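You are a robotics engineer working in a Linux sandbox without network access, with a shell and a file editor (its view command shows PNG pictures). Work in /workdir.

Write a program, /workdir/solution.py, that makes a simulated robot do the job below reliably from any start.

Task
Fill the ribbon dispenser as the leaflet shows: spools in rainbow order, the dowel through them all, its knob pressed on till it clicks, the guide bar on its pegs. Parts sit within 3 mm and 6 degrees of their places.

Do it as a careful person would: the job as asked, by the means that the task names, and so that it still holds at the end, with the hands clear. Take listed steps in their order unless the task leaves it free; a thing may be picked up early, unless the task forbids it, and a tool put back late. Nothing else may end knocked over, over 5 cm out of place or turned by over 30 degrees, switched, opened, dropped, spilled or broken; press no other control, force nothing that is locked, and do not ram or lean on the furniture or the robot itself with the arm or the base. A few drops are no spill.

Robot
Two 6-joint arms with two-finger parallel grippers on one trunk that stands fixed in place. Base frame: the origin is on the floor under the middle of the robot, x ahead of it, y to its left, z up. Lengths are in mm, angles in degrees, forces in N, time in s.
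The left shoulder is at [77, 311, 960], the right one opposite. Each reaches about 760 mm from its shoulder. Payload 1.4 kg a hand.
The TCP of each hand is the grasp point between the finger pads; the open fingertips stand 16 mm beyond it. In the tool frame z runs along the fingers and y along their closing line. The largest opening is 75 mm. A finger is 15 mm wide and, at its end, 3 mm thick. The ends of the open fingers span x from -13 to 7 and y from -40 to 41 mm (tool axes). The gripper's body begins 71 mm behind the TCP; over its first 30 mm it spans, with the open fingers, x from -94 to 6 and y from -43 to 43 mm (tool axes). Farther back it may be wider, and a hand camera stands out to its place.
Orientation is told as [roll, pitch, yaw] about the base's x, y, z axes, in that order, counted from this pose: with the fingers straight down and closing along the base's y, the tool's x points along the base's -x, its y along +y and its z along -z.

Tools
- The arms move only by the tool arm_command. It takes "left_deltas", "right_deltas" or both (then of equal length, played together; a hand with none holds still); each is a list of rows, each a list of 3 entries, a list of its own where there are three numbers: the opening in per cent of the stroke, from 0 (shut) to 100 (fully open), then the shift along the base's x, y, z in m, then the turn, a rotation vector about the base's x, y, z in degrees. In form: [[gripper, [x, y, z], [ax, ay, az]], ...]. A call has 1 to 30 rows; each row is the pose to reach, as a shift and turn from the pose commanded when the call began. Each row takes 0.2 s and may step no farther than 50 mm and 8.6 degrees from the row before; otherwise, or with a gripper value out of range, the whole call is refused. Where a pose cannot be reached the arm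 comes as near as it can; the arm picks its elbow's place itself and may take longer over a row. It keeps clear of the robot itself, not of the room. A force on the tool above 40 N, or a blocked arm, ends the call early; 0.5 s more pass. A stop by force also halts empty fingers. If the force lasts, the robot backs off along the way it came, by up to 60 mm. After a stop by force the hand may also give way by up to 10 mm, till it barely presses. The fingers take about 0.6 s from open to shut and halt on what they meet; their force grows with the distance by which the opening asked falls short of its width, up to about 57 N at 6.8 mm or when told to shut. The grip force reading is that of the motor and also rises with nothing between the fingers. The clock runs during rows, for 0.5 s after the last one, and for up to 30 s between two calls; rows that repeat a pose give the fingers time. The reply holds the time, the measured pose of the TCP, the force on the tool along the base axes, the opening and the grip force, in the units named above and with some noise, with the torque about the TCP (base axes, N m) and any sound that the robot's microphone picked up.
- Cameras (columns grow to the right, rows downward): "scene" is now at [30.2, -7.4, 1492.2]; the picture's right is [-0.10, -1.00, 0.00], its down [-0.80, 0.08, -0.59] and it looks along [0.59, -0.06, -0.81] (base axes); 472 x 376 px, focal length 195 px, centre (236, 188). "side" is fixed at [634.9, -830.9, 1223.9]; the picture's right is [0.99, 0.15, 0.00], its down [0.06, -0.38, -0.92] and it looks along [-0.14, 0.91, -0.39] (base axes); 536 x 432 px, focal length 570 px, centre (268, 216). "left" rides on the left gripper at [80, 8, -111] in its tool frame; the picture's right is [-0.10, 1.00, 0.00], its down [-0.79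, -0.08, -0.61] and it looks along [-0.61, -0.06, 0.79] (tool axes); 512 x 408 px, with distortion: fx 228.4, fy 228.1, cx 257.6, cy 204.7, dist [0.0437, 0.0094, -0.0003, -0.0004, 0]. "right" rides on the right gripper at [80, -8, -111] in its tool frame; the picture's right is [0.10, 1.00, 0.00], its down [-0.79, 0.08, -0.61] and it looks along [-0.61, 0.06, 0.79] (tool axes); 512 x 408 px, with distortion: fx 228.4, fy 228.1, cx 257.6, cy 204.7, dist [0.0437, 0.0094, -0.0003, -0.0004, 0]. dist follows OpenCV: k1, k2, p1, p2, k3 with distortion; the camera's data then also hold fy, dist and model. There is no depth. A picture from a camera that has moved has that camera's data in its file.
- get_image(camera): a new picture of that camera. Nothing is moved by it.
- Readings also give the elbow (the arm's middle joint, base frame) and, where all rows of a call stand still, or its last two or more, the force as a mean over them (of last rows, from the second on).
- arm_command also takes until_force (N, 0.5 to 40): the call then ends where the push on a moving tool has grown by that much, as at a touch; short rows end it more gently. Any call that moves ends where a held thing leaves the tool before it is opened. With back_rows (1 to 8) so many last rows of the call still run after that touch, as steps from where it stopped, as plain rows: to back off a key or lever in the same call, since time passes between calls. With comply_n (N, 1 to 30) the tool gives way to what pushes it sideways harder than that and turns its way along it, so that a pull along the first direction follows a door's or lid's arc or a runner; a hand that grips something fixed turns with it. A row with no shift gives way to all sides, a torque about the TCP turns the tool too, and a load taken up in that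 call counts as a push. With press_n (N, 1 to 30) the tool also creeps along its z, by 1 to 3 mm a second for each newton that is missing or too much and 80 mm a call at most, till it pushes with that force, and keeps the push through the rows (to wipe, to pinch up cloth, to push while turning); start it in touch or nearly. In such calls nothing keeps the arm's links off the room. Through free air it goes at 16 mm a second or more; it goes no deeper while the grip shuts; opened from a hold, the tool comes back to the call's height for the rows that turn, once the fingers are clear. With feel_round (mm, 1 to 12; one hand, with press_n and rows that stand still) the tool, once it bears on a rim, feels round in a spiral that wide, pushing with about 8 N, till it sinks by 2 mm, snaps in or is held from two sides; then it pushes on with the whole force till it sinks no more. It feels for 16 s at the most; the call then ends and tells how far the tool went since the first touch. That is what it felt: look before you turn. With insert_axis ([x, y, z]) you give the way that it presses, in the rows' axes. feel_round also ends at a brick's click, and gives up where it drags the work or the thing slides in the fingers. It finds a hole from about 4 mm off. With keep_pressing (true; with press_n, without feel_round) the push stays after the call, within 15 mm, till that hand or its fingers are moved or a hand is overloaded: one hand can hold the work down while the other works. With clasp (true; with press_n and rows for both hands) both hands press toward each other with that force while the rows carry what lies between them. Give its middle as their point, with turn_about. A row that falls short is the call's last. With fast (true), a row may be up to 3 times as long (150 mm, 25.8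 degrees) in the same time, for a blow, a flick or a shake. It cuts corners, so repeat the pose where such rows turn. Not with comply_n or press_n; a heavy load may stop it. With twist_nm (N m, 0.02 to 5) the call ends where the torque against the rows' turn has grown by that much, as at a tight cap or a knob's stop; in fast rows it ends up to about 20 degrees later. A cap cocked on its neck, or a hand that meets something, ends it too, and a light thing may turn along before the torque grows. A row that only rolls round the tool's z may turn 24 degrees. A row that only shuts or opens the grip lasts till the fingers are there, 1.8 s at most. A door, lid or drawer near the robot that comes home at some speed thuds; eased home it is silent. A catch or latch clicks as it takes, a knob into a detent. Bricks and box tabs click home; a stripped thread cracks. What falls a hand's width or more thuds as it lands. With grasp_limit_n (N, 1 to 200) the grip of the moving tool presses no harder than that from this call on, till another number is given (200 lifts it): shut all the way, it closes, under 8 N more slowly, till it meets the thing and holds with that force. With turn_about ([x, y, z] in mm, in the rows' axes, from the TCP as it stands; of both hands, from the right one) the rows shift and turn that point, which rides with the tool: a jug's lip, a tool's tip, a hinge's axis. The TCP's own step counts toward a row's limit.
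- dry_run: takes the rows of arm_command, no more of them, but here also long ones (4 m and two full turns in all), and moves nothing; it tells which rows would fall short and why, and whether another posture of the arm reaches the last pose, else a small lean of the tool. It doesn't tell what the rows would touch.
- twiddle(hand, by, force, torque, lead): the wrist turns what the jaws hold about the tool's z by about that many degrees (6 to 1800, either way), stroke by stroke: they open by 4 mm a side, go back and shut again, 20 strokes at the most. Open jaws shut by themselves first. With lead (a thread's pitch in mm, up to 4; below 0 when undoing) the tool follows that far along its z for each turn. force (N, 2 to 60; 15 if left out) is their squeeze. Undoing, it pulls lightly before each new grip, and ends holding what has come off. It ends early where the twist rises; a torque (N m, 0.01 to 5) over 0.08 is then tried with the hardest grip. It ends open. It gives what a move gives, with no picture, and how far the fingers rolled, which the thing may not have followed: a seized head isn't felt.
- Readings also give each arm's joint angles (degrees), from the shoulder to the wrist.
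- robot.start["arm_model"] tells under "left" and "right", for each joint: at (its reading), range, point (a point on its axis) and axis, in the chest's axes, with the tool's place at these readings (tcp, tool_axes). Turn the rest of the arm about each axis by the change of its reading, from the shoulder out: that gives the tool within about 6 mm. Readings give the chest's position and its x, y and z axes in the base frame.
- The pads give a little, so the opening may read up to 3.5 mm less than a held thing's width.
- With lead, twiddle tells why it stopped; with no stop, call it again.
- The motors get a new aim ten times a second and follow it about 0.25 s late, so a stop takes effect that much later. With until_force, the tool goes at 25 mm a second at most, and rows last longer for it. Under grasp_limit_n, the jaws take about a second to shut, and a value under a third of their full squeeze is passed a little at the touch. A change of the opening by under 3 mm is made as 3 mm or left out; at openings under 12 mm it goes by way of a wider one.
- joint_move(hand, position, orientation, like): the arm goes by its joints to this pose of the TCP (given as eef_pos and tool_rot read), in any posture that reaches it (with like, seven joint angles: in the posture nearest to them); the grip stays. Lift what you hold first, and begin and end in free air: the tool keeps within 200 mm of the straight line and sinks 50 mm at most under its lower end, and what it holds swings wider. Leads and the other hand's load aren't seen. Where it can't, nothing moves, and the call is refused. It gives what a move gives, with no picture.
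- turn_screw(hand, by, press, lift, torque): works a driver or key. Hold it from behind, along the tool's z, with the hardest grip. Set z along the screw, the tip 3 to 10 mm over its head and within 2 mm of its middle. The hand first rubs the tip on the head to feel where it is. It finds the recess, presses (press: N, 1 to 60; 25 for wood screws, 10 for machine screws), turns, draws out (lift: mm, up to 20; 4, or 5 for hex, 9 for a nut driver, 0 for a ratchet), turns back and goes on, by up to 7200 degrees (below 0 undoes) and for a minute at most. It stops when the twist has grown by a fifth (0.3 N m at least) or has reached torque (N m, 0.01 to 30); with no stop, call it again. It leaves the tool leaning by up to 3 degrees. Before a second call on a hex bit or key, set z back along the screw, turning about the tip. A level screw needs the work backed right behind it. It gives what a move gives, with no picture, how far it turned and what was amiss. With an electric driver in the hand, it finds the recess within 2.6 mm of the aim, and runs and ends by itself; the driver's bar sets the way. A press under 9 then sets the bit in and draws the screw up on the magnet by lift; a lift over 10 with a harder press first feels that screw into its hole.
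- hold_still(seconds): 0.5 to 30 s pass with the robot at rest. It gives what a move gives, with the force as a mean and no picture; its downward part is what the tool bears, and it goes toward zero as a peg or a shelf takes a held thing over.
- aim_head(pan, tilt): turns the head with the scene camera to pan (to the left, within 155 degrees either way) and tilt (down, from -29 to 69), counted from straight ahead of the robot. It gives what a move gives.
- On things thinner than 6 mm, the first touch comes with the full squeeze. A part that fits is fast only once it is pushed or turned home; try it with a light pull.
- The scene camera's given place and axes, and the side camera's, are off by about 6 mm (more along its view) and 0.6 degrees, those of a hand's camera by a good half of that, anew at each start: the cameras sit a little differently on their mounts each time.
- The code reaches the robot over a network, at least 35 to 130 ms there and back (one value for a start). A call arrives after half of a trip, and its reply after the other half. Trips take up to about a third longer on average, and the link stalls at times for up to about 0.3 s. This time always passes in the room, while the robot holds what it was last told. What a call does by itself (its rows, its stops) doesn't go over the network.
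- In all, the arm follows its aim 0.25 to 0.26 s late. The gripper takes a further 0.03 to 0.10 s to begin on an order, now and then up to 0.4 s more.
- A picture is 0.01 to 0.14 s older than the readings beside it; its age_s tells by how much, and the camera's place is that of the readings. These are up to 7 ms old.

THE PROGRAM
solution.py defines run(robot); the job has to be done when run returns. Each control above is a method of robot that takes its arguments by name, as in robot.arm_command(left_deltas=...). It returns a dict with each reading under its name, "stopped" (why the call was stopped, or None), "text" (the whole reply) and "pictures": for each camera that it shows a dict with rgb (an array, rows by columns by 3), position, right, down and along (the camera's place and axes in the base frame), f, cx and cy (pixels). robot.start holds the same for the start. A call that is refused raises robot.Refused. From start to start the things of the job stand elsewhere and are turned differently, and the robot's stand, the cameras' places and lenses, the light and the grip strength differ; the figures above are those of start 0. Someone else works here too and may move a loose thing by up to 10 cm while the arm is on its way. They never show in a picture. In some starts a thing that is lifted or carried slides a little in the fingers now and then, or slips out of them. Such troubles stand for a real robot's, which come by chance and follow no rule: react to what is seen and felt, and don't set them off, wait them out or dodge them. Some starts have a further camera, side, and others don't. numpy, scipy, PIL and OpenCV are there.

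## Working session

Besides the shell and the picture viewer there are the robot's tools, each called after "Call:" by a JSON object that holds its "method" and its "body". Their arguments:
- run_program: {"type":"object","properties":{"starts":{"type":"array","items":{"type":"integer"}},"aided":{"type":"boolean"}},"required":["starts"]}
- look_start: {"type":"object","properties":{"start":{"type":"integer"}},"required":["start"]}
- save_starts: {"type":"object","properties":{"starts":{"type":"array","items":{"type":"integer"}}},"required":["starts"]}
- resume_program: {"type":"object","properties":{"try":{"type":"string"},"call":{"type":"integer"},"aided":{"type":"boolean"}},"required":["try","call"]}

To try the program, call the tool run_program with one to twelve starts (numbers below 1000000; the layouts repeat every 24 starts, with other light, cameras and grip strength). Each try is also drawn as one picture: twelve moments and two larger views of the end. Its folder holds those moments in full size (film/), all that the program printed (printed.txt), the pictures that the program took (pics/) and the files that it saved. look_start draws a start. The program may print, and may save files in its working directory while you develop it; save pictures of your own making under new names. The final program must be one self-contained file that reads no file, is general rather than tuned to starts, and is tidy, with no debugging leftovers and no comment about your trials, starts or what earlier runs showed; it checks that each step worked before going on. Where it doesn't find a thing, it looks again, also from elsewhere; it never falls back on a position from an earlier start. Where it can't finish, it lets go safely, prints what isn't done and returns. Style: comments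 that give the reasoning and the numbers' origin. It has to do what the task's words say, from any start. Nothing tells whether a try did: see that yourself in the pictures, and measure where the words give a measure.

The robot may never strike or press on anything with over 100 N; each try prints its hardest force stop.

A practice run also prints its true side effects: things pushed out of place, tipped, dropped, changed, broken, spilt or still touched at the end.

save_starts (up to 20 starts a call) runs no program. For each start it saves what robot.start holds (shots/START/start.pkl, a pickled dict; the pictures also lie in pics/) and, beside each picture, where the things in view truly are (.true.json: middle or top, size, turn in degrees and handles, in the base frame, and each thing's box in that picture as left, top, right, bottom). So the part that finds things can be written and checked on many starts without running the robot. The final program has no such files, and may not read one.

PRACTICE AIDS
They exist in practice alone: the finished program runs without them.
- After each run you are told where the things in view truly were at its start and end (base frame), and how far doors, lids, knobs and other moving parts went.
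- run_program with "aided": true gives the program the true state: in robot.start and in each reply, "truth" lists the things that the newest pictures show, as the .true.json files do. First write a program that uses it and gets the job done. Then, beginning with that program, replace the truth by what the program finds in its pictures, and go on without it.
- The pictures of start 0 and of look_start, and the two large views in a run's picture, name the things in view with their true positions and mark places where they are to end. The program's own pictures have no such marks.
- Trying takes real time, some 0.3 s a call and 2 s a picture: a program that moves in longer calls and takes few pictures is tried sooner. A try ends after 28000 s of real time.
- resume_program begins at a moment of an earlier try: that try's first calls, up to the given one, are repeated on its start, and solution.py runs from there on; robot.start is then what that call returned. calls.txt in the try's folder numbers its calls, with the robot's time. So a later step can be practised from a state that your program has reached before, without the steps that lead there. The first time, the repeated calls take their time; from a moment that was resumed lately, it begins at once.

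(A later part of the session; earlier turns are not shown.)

```bash
cd /workdir; wc -l s/*.py; cat s/d_world.py
```

```text
   189 s/a_base.py
   247 s/b_shapes.py
   131 s/c_picture.py
   539 s/d_world.py
   129 s/e_rig.py
   184 s/f_room.py
   256 s/g_grasps.py
   443 s/h_hands.py
   538 s/i_job.py
    13 s/z_run.py
  2669 total
# ---------------------------------------------------------------------------------------- world

# The ways in which a part can lie: a turn from its own frame, its middle's height over the table,
# how unsure that height and its tilt are, the headings worth trying, and how far each may be off.
LIES = {'cradle': [((0, 0, 0), 0, 0.05, 0.02, range(0, 360, 30), 18)],
        'spool': [((0, 0, 0), 34, 0.7, 0.7, range(0, 180, 30), 18), ((0, 0, 0), 29, 4, 3, range(0, 180, 30), 18),
                  ((0, 90, 0), 11.1, 2, 3, [0], 0.1)],
        'bar': [((0, 0, 0), 10, 0.2, 0.2, [0], 3), ((90, 0, 0), 8, 0.5, 0.5, [0, 180], 3),
                ((180, 0, 0), 10, 0.2, 0.2, [0], 3)],
        'dowel': [((0, 0, 0), 19, 1.5, 0.5, range(0, 360, 15), 9), ((0, -2, 0), 11, 1.5, 1, range(0, 360, 15), 9)],
        'knob': [((0, 90, 0), 10, 0.3, 0.2, [0], 0.1), ((0, -90, 0), 10, 0.3, 0.2, [0], 0.1),
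                 ((0, 0, 0), 11, 0.5, 0.2, range(0, 360, 45), 27)]}
# The knob's lies in finer steps; the first, on its hole, is how it is delivered.
KNOB_LIES = turn(np.array([90 * Y, -90 * Y, *np.outer(range(0, 360, 20), Z)]))
# The paint that gives a part away, and the least and most of it (mm2) that one view shows.
MARKS = {'cradle': ('white', 1200, 22000), 'bar': ('pink', 600, 7000), 'dowel': ('teal', 120, 900),
         'knob': ('teal', 120, 900), **{colour: (colour, 250, 3500) for colour in RAINBOW}}
# An arm's errors, with the spread expected of each. The task gives 2 to 6 degrees for the whole arm
# and some 3 mm for a camera, more along its view. Sag is in degrees per N m; the slack of a joint
# follows its last direction ('slack') or its load ('hang'); 'drift' is what is left at one posture.
ARM_ERRORS = {'offset': [2.5] * 6, 'foot': [5, 5, 5, 0.7, 0.7, 0.01], 'sag': [0.01, 0.08, 0.3, 0.6, 1, 1],
              'slack': [0.15, 0.05, 0.08, 0.08, 0.1, 0.1], 'hang': [0.01, 0.01, 0.05, 0.15, 0.15, 0.15],
              'mount': [2, 2, 5, 0.5, 0.5, 0.5], 'drift': [0.08] * 6}


def kind(name):
    return 'spool' if name in RAINBOW else name


def spread(mm, degrees):
    return np.diag(np.r_[np.broadcast_to(mm, 3), np.broadcast_to(degrees, 3)] ** 2.0)


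def along(T, covariance):
    """A pose's covariance, from the base's axes to its own."""
    axes = np.kron(np.eye(2), T[:3, :3])
    return axes.T @ covariance @ axes


def lever(arm):
    """How a shift and a turn of a pose move a point at the end of an arm."""
    return np.c_[np.eye(3), np.radians(np.cross(np.eye(3), arm)).T]


def fewest(name):
    """The least number of edge points that counts as a sight of a part; a knob between the fingers shows few."""
    return 10 if name == 'knob' else 14


class Sighting:
    """A part's pose in a camera's frame, the information that the picture holds on it (in the part's
    own axes), the share of its edges that were found, and how many were looked for."""

    def __init__(self, place, information, pull, share, count):
        self.place, self.information, self.pull, self.share, self.count = place, information, pull, share, count


class World:
    """A Kalman filter over both arms' errors and the poses of all parts."""

    def __init__(self, tools):
        blocks = [(hand, error) for hand in SIDE for error in ARM_ERRORS] + list(SHAPES)
        self.at = {block: slice(6 * i, 6 * i + 6) for i, block in enumerate(blocks)}
        self.x = np.zeros(6 * len(blocks))
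        self.P = np.diag(np.r_[np.ravel(list(ARM_ERRORS.values()) * 2), np.zeros(6 * len(SHAPES))] ** 2)
        self.q = {hand: joints_at(hand, tools[hand]) for hand in SIDE}
        self.way = {hand: np.zeros(6) for hand in SIDE}  # which way each joint last went, -1 to 1
        self.opening = {hand: STROKE for hand in SIDE}
        self.casts = {hand: [] for hand in SIDE}
        self.parts = {}  # name: (what it rides on: 'table', 'cradle' or a hand, its pose there before corrections)
        self.beds = {}  # name: the pose of its holder or rest, once the part has left it
        self.bedded = set()
        self.misses = dict.fromkeys(SHAPES, 0)  # pictures in a row that should have shown the part and did not
        self.glimpses = {}  # name: where something like the part showed, too small or too hidden to be sure of
        self.random = np.random.default_rng(0)

    # Where things are.

    def joint_errors(self, hand, q, way, x):
        offset, sag, slack, hang, drift = (x[..., self.at[hand, name]]
                                           for name in ('offset', 'sag', 'slack', 'hang', 'drift'))
        loads = joint_loads(hand, q)
        return offset + sag * loads + slack * way + hang * np.tanh(loads / 0.05) + drift

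    def foot(self, hand, x):
        return shift(FOOT[hand]) @ twist(x[..., self.at[hand, 'foot']]) @ shift(-FOOT[hand])

    def tool(self, hand, x=None, q=None):
        """Where the tool truly is, now or at the readings q."""
        x, q = self.x if x is None else x, self.q[hand] if q is None else q
        return self.foot(hand, x) @ tool_at(hand, q + self.joint_errors(hand, q, self.way[hand], x))

    def readings_for(self, hand, T, way=0):
        """The joint readings at which the tool truly has the pose T."""
        q = true = joints_at(hand, inv(self.foot(hand, self.x)) @ T)
        for _ in range(2):
            q = true - self.joint_errors(hand, q, way, self.x)
        return q

    def lens(self, hand, x=None):
        """The camera's pose in the tool's frame."""
        return LENS[hand] @ twist((self.x if x is None else x)[..., self.at[hand, 'mount']])

    def camera(self, hand, x=None):
        return self.tool(hand, x) @ self.lens(hand, x)

    def pose(self, name, x=None):
        if name == 'table':
            return np.eye(4)
        if name in SIDE:
            return self.tool(name, x)
        carrier, place = self.parts[name]
        return self.pose(carrier, x) @ place @ twist((self.x if x is None else x)[..., self.at[name]])

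    def between(self, one, two):
        return inv(self.pose(one)) @ self.pose(two)

    def carrier(self, name):
        return self.parts[name][0] if name in self.parts else None

    def load(self, hand):
        return next((name for name in self.parts if self.carrier(name) == hand), None)

    def gripper(self, hand):
        return gripper_shape(round(self.opening[hand]))

    def scene(self):
        scene = {name: (SHAPES[name], self.pose(name)) for name in self.parts if self.knows(name)}
        scene.update({name + ' bed': (BEDS[name], T) for name, T in self.beds.items()})
        scene.update({name + ' bed': (BEDS[name], self.pose(name)) for name in self.bedded})
        scene.update({hand: (self.gripper(hand), self.tool(hand)) for hand in SIDE}, platform=(PLATFORM, np.eye(4)))
        return scene

    # What happens to them.

    def put(self, name, carrier, T, covariance):
        """From now on the part rides on the carrier, and starts from the pose T (base frame)."""
        if name in self.bedded and carrier != 'table':
            self.beds[name] = self.pose(name)
        self.bedded.discard(name)
        at = self.at[name]
        self.x[at], self.P[at], self.P[:, at] = 0, 0, 0
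        self.parts[name], self.misses[name] = (carrier, inv(self.pose(carrier)) @ T), 0
        self.add_doubt(name, covariance)

    def add_doubt(self, name, covariance):
        # A round part's turn about its own axis can't be seen and doesn't matter.
        free = np.array([1, 1, 1, name in ('cradle', 'bar'), 1, 1], float)
        self.P[self.at[name], self.at[name]] += covariance * np.outer(free, free)

    def nudge(self, name, mm, degrees):
        """The part may have moved by so much. On the table or between two pads it can only slide and spin,
        and a dowel that lies in both end plates can only slide."""
        if self.carrier(name) == 'table':
            self.add_doubt(name, along(self.pose(name), spread([mm, mm, 0], [0, 0, degrees])))
        elif self.carrier(name) in SIDE:
            between_pads = spread([mm, mm / 20, mm], [degrees / 20, degrees, degrees / 20])
            self.add_doubt(name, along(self.parts[name][1], between_pads))
        elif name == 'dowel' and (self.between('cradle', name) - HOMES[name])[0, 3] < 9:
            self.add_doubt(name, spread([mm, 0, 0], 0))
        else:
            self.add_doubt(name, spread(mm, degrees))

    def knows(self, name):
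        return name in self.parts and self.misses[name] < 2

    def lose(self, name):
        """The part is not where it was thought to be. That place is kept as a hint for the search."""
        if name != 'cradle':
            self.put(name, 'table', self.pose(name), spread(30, 30))
        self.misses[name] = 2

    def arm_moved(self, hand, q, way):
        """What was learnt of the drift fades as the joints go on: half of it in some 10 degrees."""
        at, kept = self.at[hand, 'drift'], np.exp(-norm(q - self.q[hand]) / 30 - np.abs(way - self.way[hand]) / 8)
        self.x[at] *= kept
        self.P[at] *= kept[:, None]
        self.P[:, at] *= kept
        self.P[at, at] += np.diag((1 - kept ** 2) * np.square(ARM_ERRORS['drift']))
        self.q[hand], self.way[hand] = q, way

    # Learning from a picture.

    def linearise(self, place):
        """A pose that is given as a function of the state, and how the state moves it along its own axes."""
        places = place(self.x + np.vstack([np.zeros_like(self.x), 1e-4 * np.eye(len(self.x))]))
        return places[0], twist_of(inv(places[0]) @ places[1:]).T / 1e-4

    def doubt(self, place):
        """The covariance of the position of such a pose."""
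        J = self.linearise(place)[1][:3]
        return J @ self.P @ J.T

    def pin(self, place, within):
        """Learns that such a pose lies at the origin, to within so many mm along each axis."""
        now, J = self.linearise(place)
        J = now[:3, :3] @ J[:3]
        gain = self.P @ J.T @ np.linalg.inv(J @ self.P @ J.T + np.diag(np.square(within)))
        kept = np.eye(len(self.x)) - gain @ J
        self.x, self.P = self.x - gain @ now[:3, 3], kept @ self.P @ kept.T + gain * np.square(within) @ gain.T

    def in_camera(self, hand, name):
        return self.linearise(lambda x: inv(self.camera(hand, x)) @ self.pose(name, x))

    def learn(self, hand, name, sighting):
        """The iterated Kalman update. Returns the new state and covariance, and the surprise (chi square)."""
        before, place = self.x, sighting.place
        # However many edges agree, the model and the lens are only good to this much.
        far, size = norm(place[:3, 3]), np.ptp(SHAPES[name].corners, axis=0).max() if name in SHAPES else 75
        floor, ray = spread(0.1 + 0.0005 * far, (5 + 0.03 * far) / size), np.r_[unit(inv(place)[:3, 3]), 0, 0, 0]
        floor = floor + np.outer(ray, ray) * (0.2 * far / size) ** 2
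        capped = np.linalg.inv(np.eye(6) + sighting.information @ floor)
        information, pull = capped @ sighting.information, capped @ sighting.pull
        for _ in range(4):
            now, J = self.in_camera(hand, name)
            off = twist_of(inv(place) @ now) + J @ (before - self.x)
            gain = np.linalg.inv(np.eye(6) + information @ J @ self.P @ J.T)
            force = pull + information @ off
            change = self.P @ J.T @ gain @ force
            settled, self.x = np.abs(before - change - self.x).max() < 0.05, before - change
            if settled:
                break
        surprise = force @ np.linalg.solve(information + 1e-3 * np.eye(6), gain @ force)
        covariance = self.P - self.P @ J.T @ gain @ information @ J @ self.P
        after, self.x = self.x, before
        return after, (covariance + covariance.T) / 2, surprise

    def fit(self, picture, place, prior, points, targets, normals, width, biases):
        """Moves a pose, within its prior (mean, covariance), till its edge points lie on their targets.
        Each column of `biases` is an error that the edges may share, in pixels."""
        mean, stiffness = prior[0], np.linalg.inv(prior[1] + 1e-6 * np.eye(6))
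        for last in (False, False, False, True):
            offs = [((picture.project(apply(place, points + step)) - targets) * normals).sum(1)
                    for step in (0, *0.01 * np.eye(3))]
            slope = (np.transpose(offs[1:]) - offs[0][:, None]) / 0.01
            rows = np.c_[slope, np.radians(np.cross(points, slope))]
            weight = 1 / (1 + (offs[0] / width) ** 2) / 0.4 ** 2  # an edge is found to 0.4 pixels
            shared = biases.T * weight
            explained = (shared @ rows).T @ np.linalg.solve(shared @ biases + np.eye(len(shared)), shared)
            weighted = rows.T * weight - explained
            information, pull = weighted @ rows, weighted @ offs[0]
            if last:
                return place, information, pull, offs[0]
            force = pull + stiffness @ twist_of(inv(mean) @ place)
            place = place @ twist(-np.linalg.solve(information + stiffness, force))

    def scene_as_if(self, hand, name, place):
        """The camera's pose and the scene, with the state bent as little as puts the part at that place."""
        before = self.x
        self.x = self.learn(hand, name, Sighting(place, 1e4 * np.eye(6), np.zeros(6), 0, 0))[0]
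        camera, scene = self.camera(hand), self.scene()
        self.x = before
        scene[name] = (SHAPES[name], camera @ place)
        return camera, scene

    def probes(self, picture, name, camera, scene):
        """The part's edge points that the picture should show between two different paints: the points,
        their directions, the two paints, and for a silhouette the side on which the part ends."""
        place = inv(camera) @ scene[name][1]
        points, directions = SHAPES[name].outline(inv(place)[:3, 3])
        uv, normal = picture.across(apply(place, points), directions @ place[:3, :3].T)
        # Edges on the table are left out: the shadow there makes a part look larger.
        keep = np.flatnonzero(picture.sees(apply(place, points)) & (apply(scene[name][1], points)[:, 2] > TABLE_Z + 2))
        keep = keep[np.unique(np.c_[uv[keep] // 2, np.abs(normal[keep, 0]) > 0.7], axis=0, return_index=True)[1]]
        points, directions, uv, normal = points[keep], directions[keep], uv[keep], normal[keep]
        if not len(keep):
            return points, directions, keep, keep, keep
        rays = picture.rays(np.vstack([uv + pixels * normal for pixels in (-1.6, -0.4, 0.4, 1.6)])) @ camera[:3, :3].T
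        depth, paint, owner = (values.reshape(4, -1) for values in cast(camera[:3, 3], rays, scene))
        steps = norm(np.diff(CHROMA[paint], axis=0))
        keep = (steps[[0, 2]].max(0) < 0.35 * steps[1]) & (paint != PAINT['black']).all(0)
        keep &= (depth[1:3].min(0) > norm(apply(place, points)) - 4) & (owner[1:3] == name).any(0)
< truncated lines 285-316 >
...urn place, 1
        rays = picture.rays(uv)
        things = {key: entry for key, entry in scene.items() if key not in SIDE}
        depth, paint, owner = cast(camera[:3, 3], rays @ camera[:3, :3].T, things)
        own = np.isin(owner, [key for key in scene if name in (key, self.carrier(key))])
        brush = np.ones((2 * int(4 / pitch) + 3,) * 2)
        near = cv2.dilate(own.reshape(uv.shape[:2]).astype(np.uint8), brush).ravel() > 0
        if own.sum() < 10:
            return place, 1
        depth = np.where(own, depth, np.median(depth[own]))
        # The lens blurs neighbouring paints into each other, so there the colour is less certain.
        crisp = CHROMA[paint].reshape(*uv.shape[:2], 2)
        mixed, squares = (cv2.GaussianBlur(values, (0, 0), max(1.1 / pitch, 0.5)).reshape(-1, 2)
                          for values in (crisp, crisp ** 2))
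        room = 0.4 * np.sqrt(np.abs(squares - mixed ** 2).sum(1))
        groups = [own & (paint == p) for p in np.unique(paint[own])] + [near & ~own]
        groups = [np.flatnonzero(group) for group in groups if group.sum() > 3]
        picked = np.concatenate([self.random.choice(group, int(np.clip(250 * len(group) / near.sum(), 10, 70)))
                                 for group in groups])
        points = apply(inv(place), rays[picked] * depth[picked, None])
        root, best, width = np.linalg.cholesky(covariance + 1e-6 * np.eye(6)), np.zeros((1, 6)), 1.2
        for count in rounds:
            parents = best[self.random.integers(len(best), size=count)]
            draws = np.vstack([best, parents + width * self.random.normal(size=(count, 6))])
            pixels = picture.project(apply(place @ twist(draws @ root.T), points))
            misfit = picture.misfit(pixels, mixed[picked], room[picked]).mean(1)
            order = np.argsort(misfit + 0.002 * norm(draws) ** 2)
            best, width = draws[order[:6]], width / 2.7
        return place @ twist(root @ best[0]), misfit[order[0]]

    def expected(self, hand, name):
        """The part's place in the camera's frame and its covariance, with room for a nudge."""
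        place, J = self.in_camera(hand, name)
        return place, J @ self.P @ J.T + spread(0.5, 60 / np.ptp(SHAPES[name].corners, axis=0).max())

    def accept(self, hand, name, sighting):
        x, P, surprise = self.learn(hand, name, sighting)
        if surprise > 25:
            self.nudge(name, 3, 3)
            x, P, surprise = self.learn(hand, name, sighting)
        self.x, self.P = x, P

    def follow(self, picture, name):
        """Looks for a part about where it should be."""
        place, covariance = prior = self.expected(picture.hand, name)
        corners = SHAPES[name].corners
        if picture.sees(apply(place, corners)).sum() < 3 or norm(place[:3, 3]) > 750:
            return Sighting(place, None, None, 0, 0)
        draws = twist(self.random.multivariate_normal(np.zeros(6), covariance, 20))
        scatter = picture.project(apply(place @ draws, corners)) - picture.project(apply(place, corners))
        if np.median(norm(scatter)) > 2.5:
            place = self.match_colours(picture, name, place, covariance, self.scene())[0]
        return self.sight(picture, name, place, prior)

    def fork(self):
        world = copy.copy(self)
        for field in ('x', 'P', 'q', 'opening', 'parts', 'beds', 'bedded', 'misses'):
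            setattr(world, field, getattr(self, field).copy())
        return world

    def follow_further(self, picture, name, poor, by=0):
        """The part fits poorly where it should be. Has it been pushed, has it slid in the fingers, or is it
        so far further along its length?"""
        world, (carrier, place) = self.fork(), self.parts[name]
        world.parts[name] = carrier, place @ shift(by * X)
        world.nudge(name, *((3, 2) if by else (6, 8)))
        sighting = world.follow(picture, name)
        if sighting.count < fewest(name) or sighting.share <= max(poor.share + 0.12, 0.5):
            return poor
        self.P, self.parts = world.P, world.parts
        return sighting

    def suppose(self, name, lie, T):
        """A copy of the world in which the part lies in that way, near T or anywhere else on the table."""
        world = self.fork()
        mm, degrees = LIES[kind(name)][lie][2:4]
        world.put(name, 'table', T, along(T, spread([150, 150, mm], [degrees, degrees, 30])))
        if lie == 0 and name in BEDS and name not in self.beds:
            world.bedded.add(name)
        return world

    def clues(self, picture, name, others):
        """What the patches of a part's paint tell: a ray, the part's point that lies about on it, to how many mm,
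        and a heading to count from. A cradle is also known by its spools, and the bar by either end."""
        camera, spools = self.camera(picture.hand), [key for key in RAINBOW if self.carrier(key) == name]
        for mark in dict.fromkeys([name] * (len(spools) < 3) + spools[:1] + spools[-1:]):
            (paint, least, most), point = MARKS[mark], 0 * X if mark == name else HOMES[mark][:3, 3]
            for patch in picture.patches(paint):
                sights = picture.rays(patch)
                rays = sights @ camera[:3, :3].T
                far = (TABLE_Z + 15 - camera[2, 3]) / np.minimum(rays[:, 2], -1e-3)
                ray, area = unit(rays.mean(0)), (far ** 2 * sights[:, 2] ** 3).sum() / picture.matrix[0, 0] ** 2
                if not (0 < far.mean() < 650 and ray[2] < -0.35 and least < area < most):
                    continue
                _, seen, owner = cast(camera[:3, 3], rays[::len(rays) // 10], others)
                if ((seen == PAINT[paint]) & (owner != 'knob')).mean() > 0.4:  # it is some other part
                    continue
                if name != 'bar':
                    yield ray, point, {'cradle': 25, 'spool': 9}.get(kind(mark), 3), 0
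                    continue
                spots = rays * far[:, None]
                axis = np.linalg.eigh(np.cov(spots.T))[1][:, -1]
                lengthwise = (spots - spots.mean(0)) @ axis
                for middle in (lengthwise.min() + 95, lengthwise.max() - 95):
                    yield unit(spots.mean(0) + middle * axis), point, 6, np.degrees(np.arctan2(axis[1], axis[0]))

    def guesses(self, picture, name, lies):
        """The part laid on each clue in each way: misfit, lie, pose, place in the camera's frame, covariance."""
        camera, own = self.camera(picture.hand), [name, *([name + ' bed'] if name in self.bedded else [])]
        others = {key: entry for key, entry in self.scene().items() if key not in own and self.carrier(key) != name}
        for (ray, point, mm, ahead), lie in itertools.product(self.clues(picture, name, others), lies):
            rotation, height, _, _, headings, degrees = LIES[kind(name)][lie]
            where = camera[:3, 3] + ray * (TABLE_Z + max(height + point[2], 10) - camera[2, 3]) / ray[2]
            poses = turns(Z, ahead + np.array(headings)) @ turn(rotation, -point * [1, 1, 0])
            poses = moved(poses, [*where[:2], TABLE_Z + height])
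            world = self.suppose(name, lie, poses[0])
            near = {key: entry for key, entry in others.items() if norm(entry[1][:3, 3] - where) < 90 and key != 'knob'}
            group = {key: (shape, inv(poses[0]) @ T) for key, (shape, T) in world.scene().items() if key not in others}
            known = np.linalg.inv(along(inv(poses[0]), world.expected(picture.hand, name)[1]))
            for T in poses:
                # What the clue tells: the point is about on the ray, and the heading about the one tried.
                aside = (np.eye(3) - np.outer(ray, ray)) @ lever(T[:3, :3] @ point) / mm
                doubt = along(T, np.linalg.inv(known + aside.T @ aside + spread(0, Z / degrees)))
                scene = {**near, **{key: (shape, T @ place) for key, (shape, place) in group.items()}}
                place, misfit = self.match_colours(picture, name, inv(camera) @ T, doubt, scene, (80, 40))
                yield misfit + 0.03 * lie, lie, T, place, doubt

    def discover(self, picture, name, lies):
        """Looks for a part anywhere on the table. The more edges bear a guess out, the less its colours have to."""
        best, score = None, 0
        for misfit, lie, T, place, doubt in sorted(self.guesses(picture, name, lies), key=lambda guess: guess[0])[:4]:
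            if misfit > 0.6:
                break
            self.glimpses.setdefault(name, T[:3, 3])
            world = self.suppose(name, lie, T)
            for share in (0.5, 0.1):
                scene = world.scene_as_if(picture.hand, name, place)[1]
                place, misfit = self.match_colours(picture, name, place, share * doubt, scene, (150, 100, 80))
            sighting = world.sight(picture, name, place, world.expected(picture.hand, name))
            enough = sighting.count >= {'knob': 14, 'spool': 25}.get(kind(name), 50) and sighting.share > 0.6
            credit = 0.6 * max(sighting.share - 0.75, 0) * (sighting.count >= 50)
            plausible = misfit < np.interp(sighting.count, (50, 200), (0.33, 0.47)) + credit
            if enough and plausible and sighting.share - misfit > score:
                best, score = (world, sighting), sighting.share - misfit
        if best:
            self.become(best[0])
            del self.glimpses[name]
            self.accept(picture.hand, name, best[1])
            # From afar the dowel's head passes for the knob.
            if name == 'dowel' and self.knows('knob') and norm(self.between('dowel', 'knob')[:3, 3]) < 20:
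                self.lose('knob')
        return bool(best)

    def try_knob(self, picture, lie):
        """A copy of the world in which the knob lies so, and how well that fits. Its hole shows as a spot
        that is half as bright as the face around it."""
        world, T = self.fork(), moved(lie, [*self.pose('knob')[:2, 3], TABLE_Z + 10.5])
        world.put('knob', 'table', T, along(T, spread([5, 5, 0.5], [0.2, 0.2, 7])))
        sighting = world.follow(picture, 'knob')
        if sighting.share > 0.3:
            world.accept(picture.hand, 'knob', sighting)
        facing = -unit(sighting.place[:3, 3]) @ sighting.place[:3, 0]
        rings = np.multiply.outer([2.5, 7], turns(X, range(0, 360, 30))[:, :3, 1]) + 10 * np.sign(facing) * X
        spot, face = sample(picture.light, picture.project(apply(sighting.place, rings)))
        dark = np.percentile(spot, 25) < 0.75 * np.median(face)
        return world, sighting.share + 0.4 * (facing if dark else min(-facing, 0))

    def become(self, world):
        vars(self).update(vars(world))

    def fit_fingers(self, picture):
        """The outline of the open fingers tells how the camera sits on the hand."""
        a, b = FINGER_OUTLINE[:-1], FINGER_OUTLINE[1:]
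        points = np.vstack([a + (b - a) * t for t in (0.2, 0.5, 0.8)]) + self.opening[picture.hand] / 2 * Y
        points, directions = np.vstack([points, points * [1, -1, 1]]), np.tile(unit(b - a), (3, 1))
        directions = np.vstack([directions, directions * [-1, 1, -1]])
        place, J = self.in_camera(picture.hand, picture.hand)
        prior = place, J @ self.P @ J.T + spread(0.3, 0.2)
        for reach in (10, 6, 3, 2):
            uv, normal = picture.across(apply(place, points), directions @ place[:3, :3].T)
            offset, found = picture.finger_edges(uv, normal, reach)
            targets, no_bias = uv + offset[:, None] * normal, np.zeros((found.sum(), 1))
            place, information, pull, offs = self.fit(
                picture, place, prior, points[found], targets[found], normal[found], reach / 3, no_bias)
        if (np.abs(offs) < 0.9).sum() > 0.75 * len(points):
            # The outline's own errors are the same in every picture, so each counts for little.
            sighting = Sighting(place, information / 4, pull / 4, 1, len(offs))
            self.x, self.P, _ = self.learn(picture.hand, picture.hand, sighting)
            return True
        return False

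    def develop(self, picture):
        """Marks what the gripper hides, and takes the camera's colour cast from its black."""
        hand, uv = picture.hand, picture.grid(3)
        lens = self.lens(hand)
        aloft, rays = shift(2000 * Z), picture.rays(uv) @ lens[:3, :3].T  # aloft, the table is out of the way
        seen = cast(apply(aloft, lens[:3, 3]), rays, {hand: (self.gripper(hand), aloft)})[2]
        gripper = (seen == hand).reshape(uv.shape[:2]).astype(np.uint8)
        inner, outer = (change(gripper, np.ones((size, size))) for change, size in ((cv2.erode, 3), (cv2.dilate, 9)))
        inner, outer = (mask.repeat(3, 0).repeat(3, 1)[:picture.size[1], :picture.size[0]] > 0
                        for mask in (inner, outer))
        black = np.median(picture.rgb[inner], 0) + 0.5
        self.casts[hand].append(black / black.mean())
        picture.balance(GRIPPER_TINT / np.mean(self.casts[hand], 0), black.mean(), inner, outer)

    def study(self, picture, wanted=()):
        """Learns all that a picture shows, and returns the names of the parts that it was sure of.
        Those that are wanted are also looked for in the ways in which a fallen part may lie."""
        hand, seen = picture.hand, set()
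        if not self.load(hand) and self.opening[hand] > 30:
            self.fit_fingers(picture)
        self.develop(picture)
        for name in filter(self.knows, SHAPES):
            self.nudge(name, 0.05, 0.03)
            sighting = self.follow(picture, name)
            matters = name in wanted or self.carrier(name) in SIDE
            if matters and sighting.count >= fewest(name) and sighting.share < 0.7:
                sighting = self.follow_further(picture, name, sighting)
            for by in (-28, 28):  # the bar's labels repeat, so its fit may be off by one of them
                if name == 'bar' and self.carrier(name) == 'table' and sighting.count >= 50 and sighting.share < 0.85:
                    sighting = self.follow_further(picture, name, sighting, by)
            if sighting.count >= fewest(name) and sighting.share > 0.5:
                self.accept(hand, name, sighting)
                self.misses[name] = 0
                seen.add(name)
            elif sighting.count >= 25 and sighting.share < 0.35 and self.carrier(name) == 'table':
                # Under 25 degrees it may stand against the floor, where its edges can't be told.
                self.misses[name] += int(unit((self.camera(hand) - self.pose(name))[:3, 3])[2] > 0.42)
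        for name in SHAPES:
            sought = name in wanted or self.misses[name] or name not in self.parts
            if sought and name not in seen and self.carrier(name) not in SIDE:
                if self.discover(picture, name, range(len(LIES[kind(name)]) if name in wanted else 1)):
                    seen.add(name)
        return seen
```

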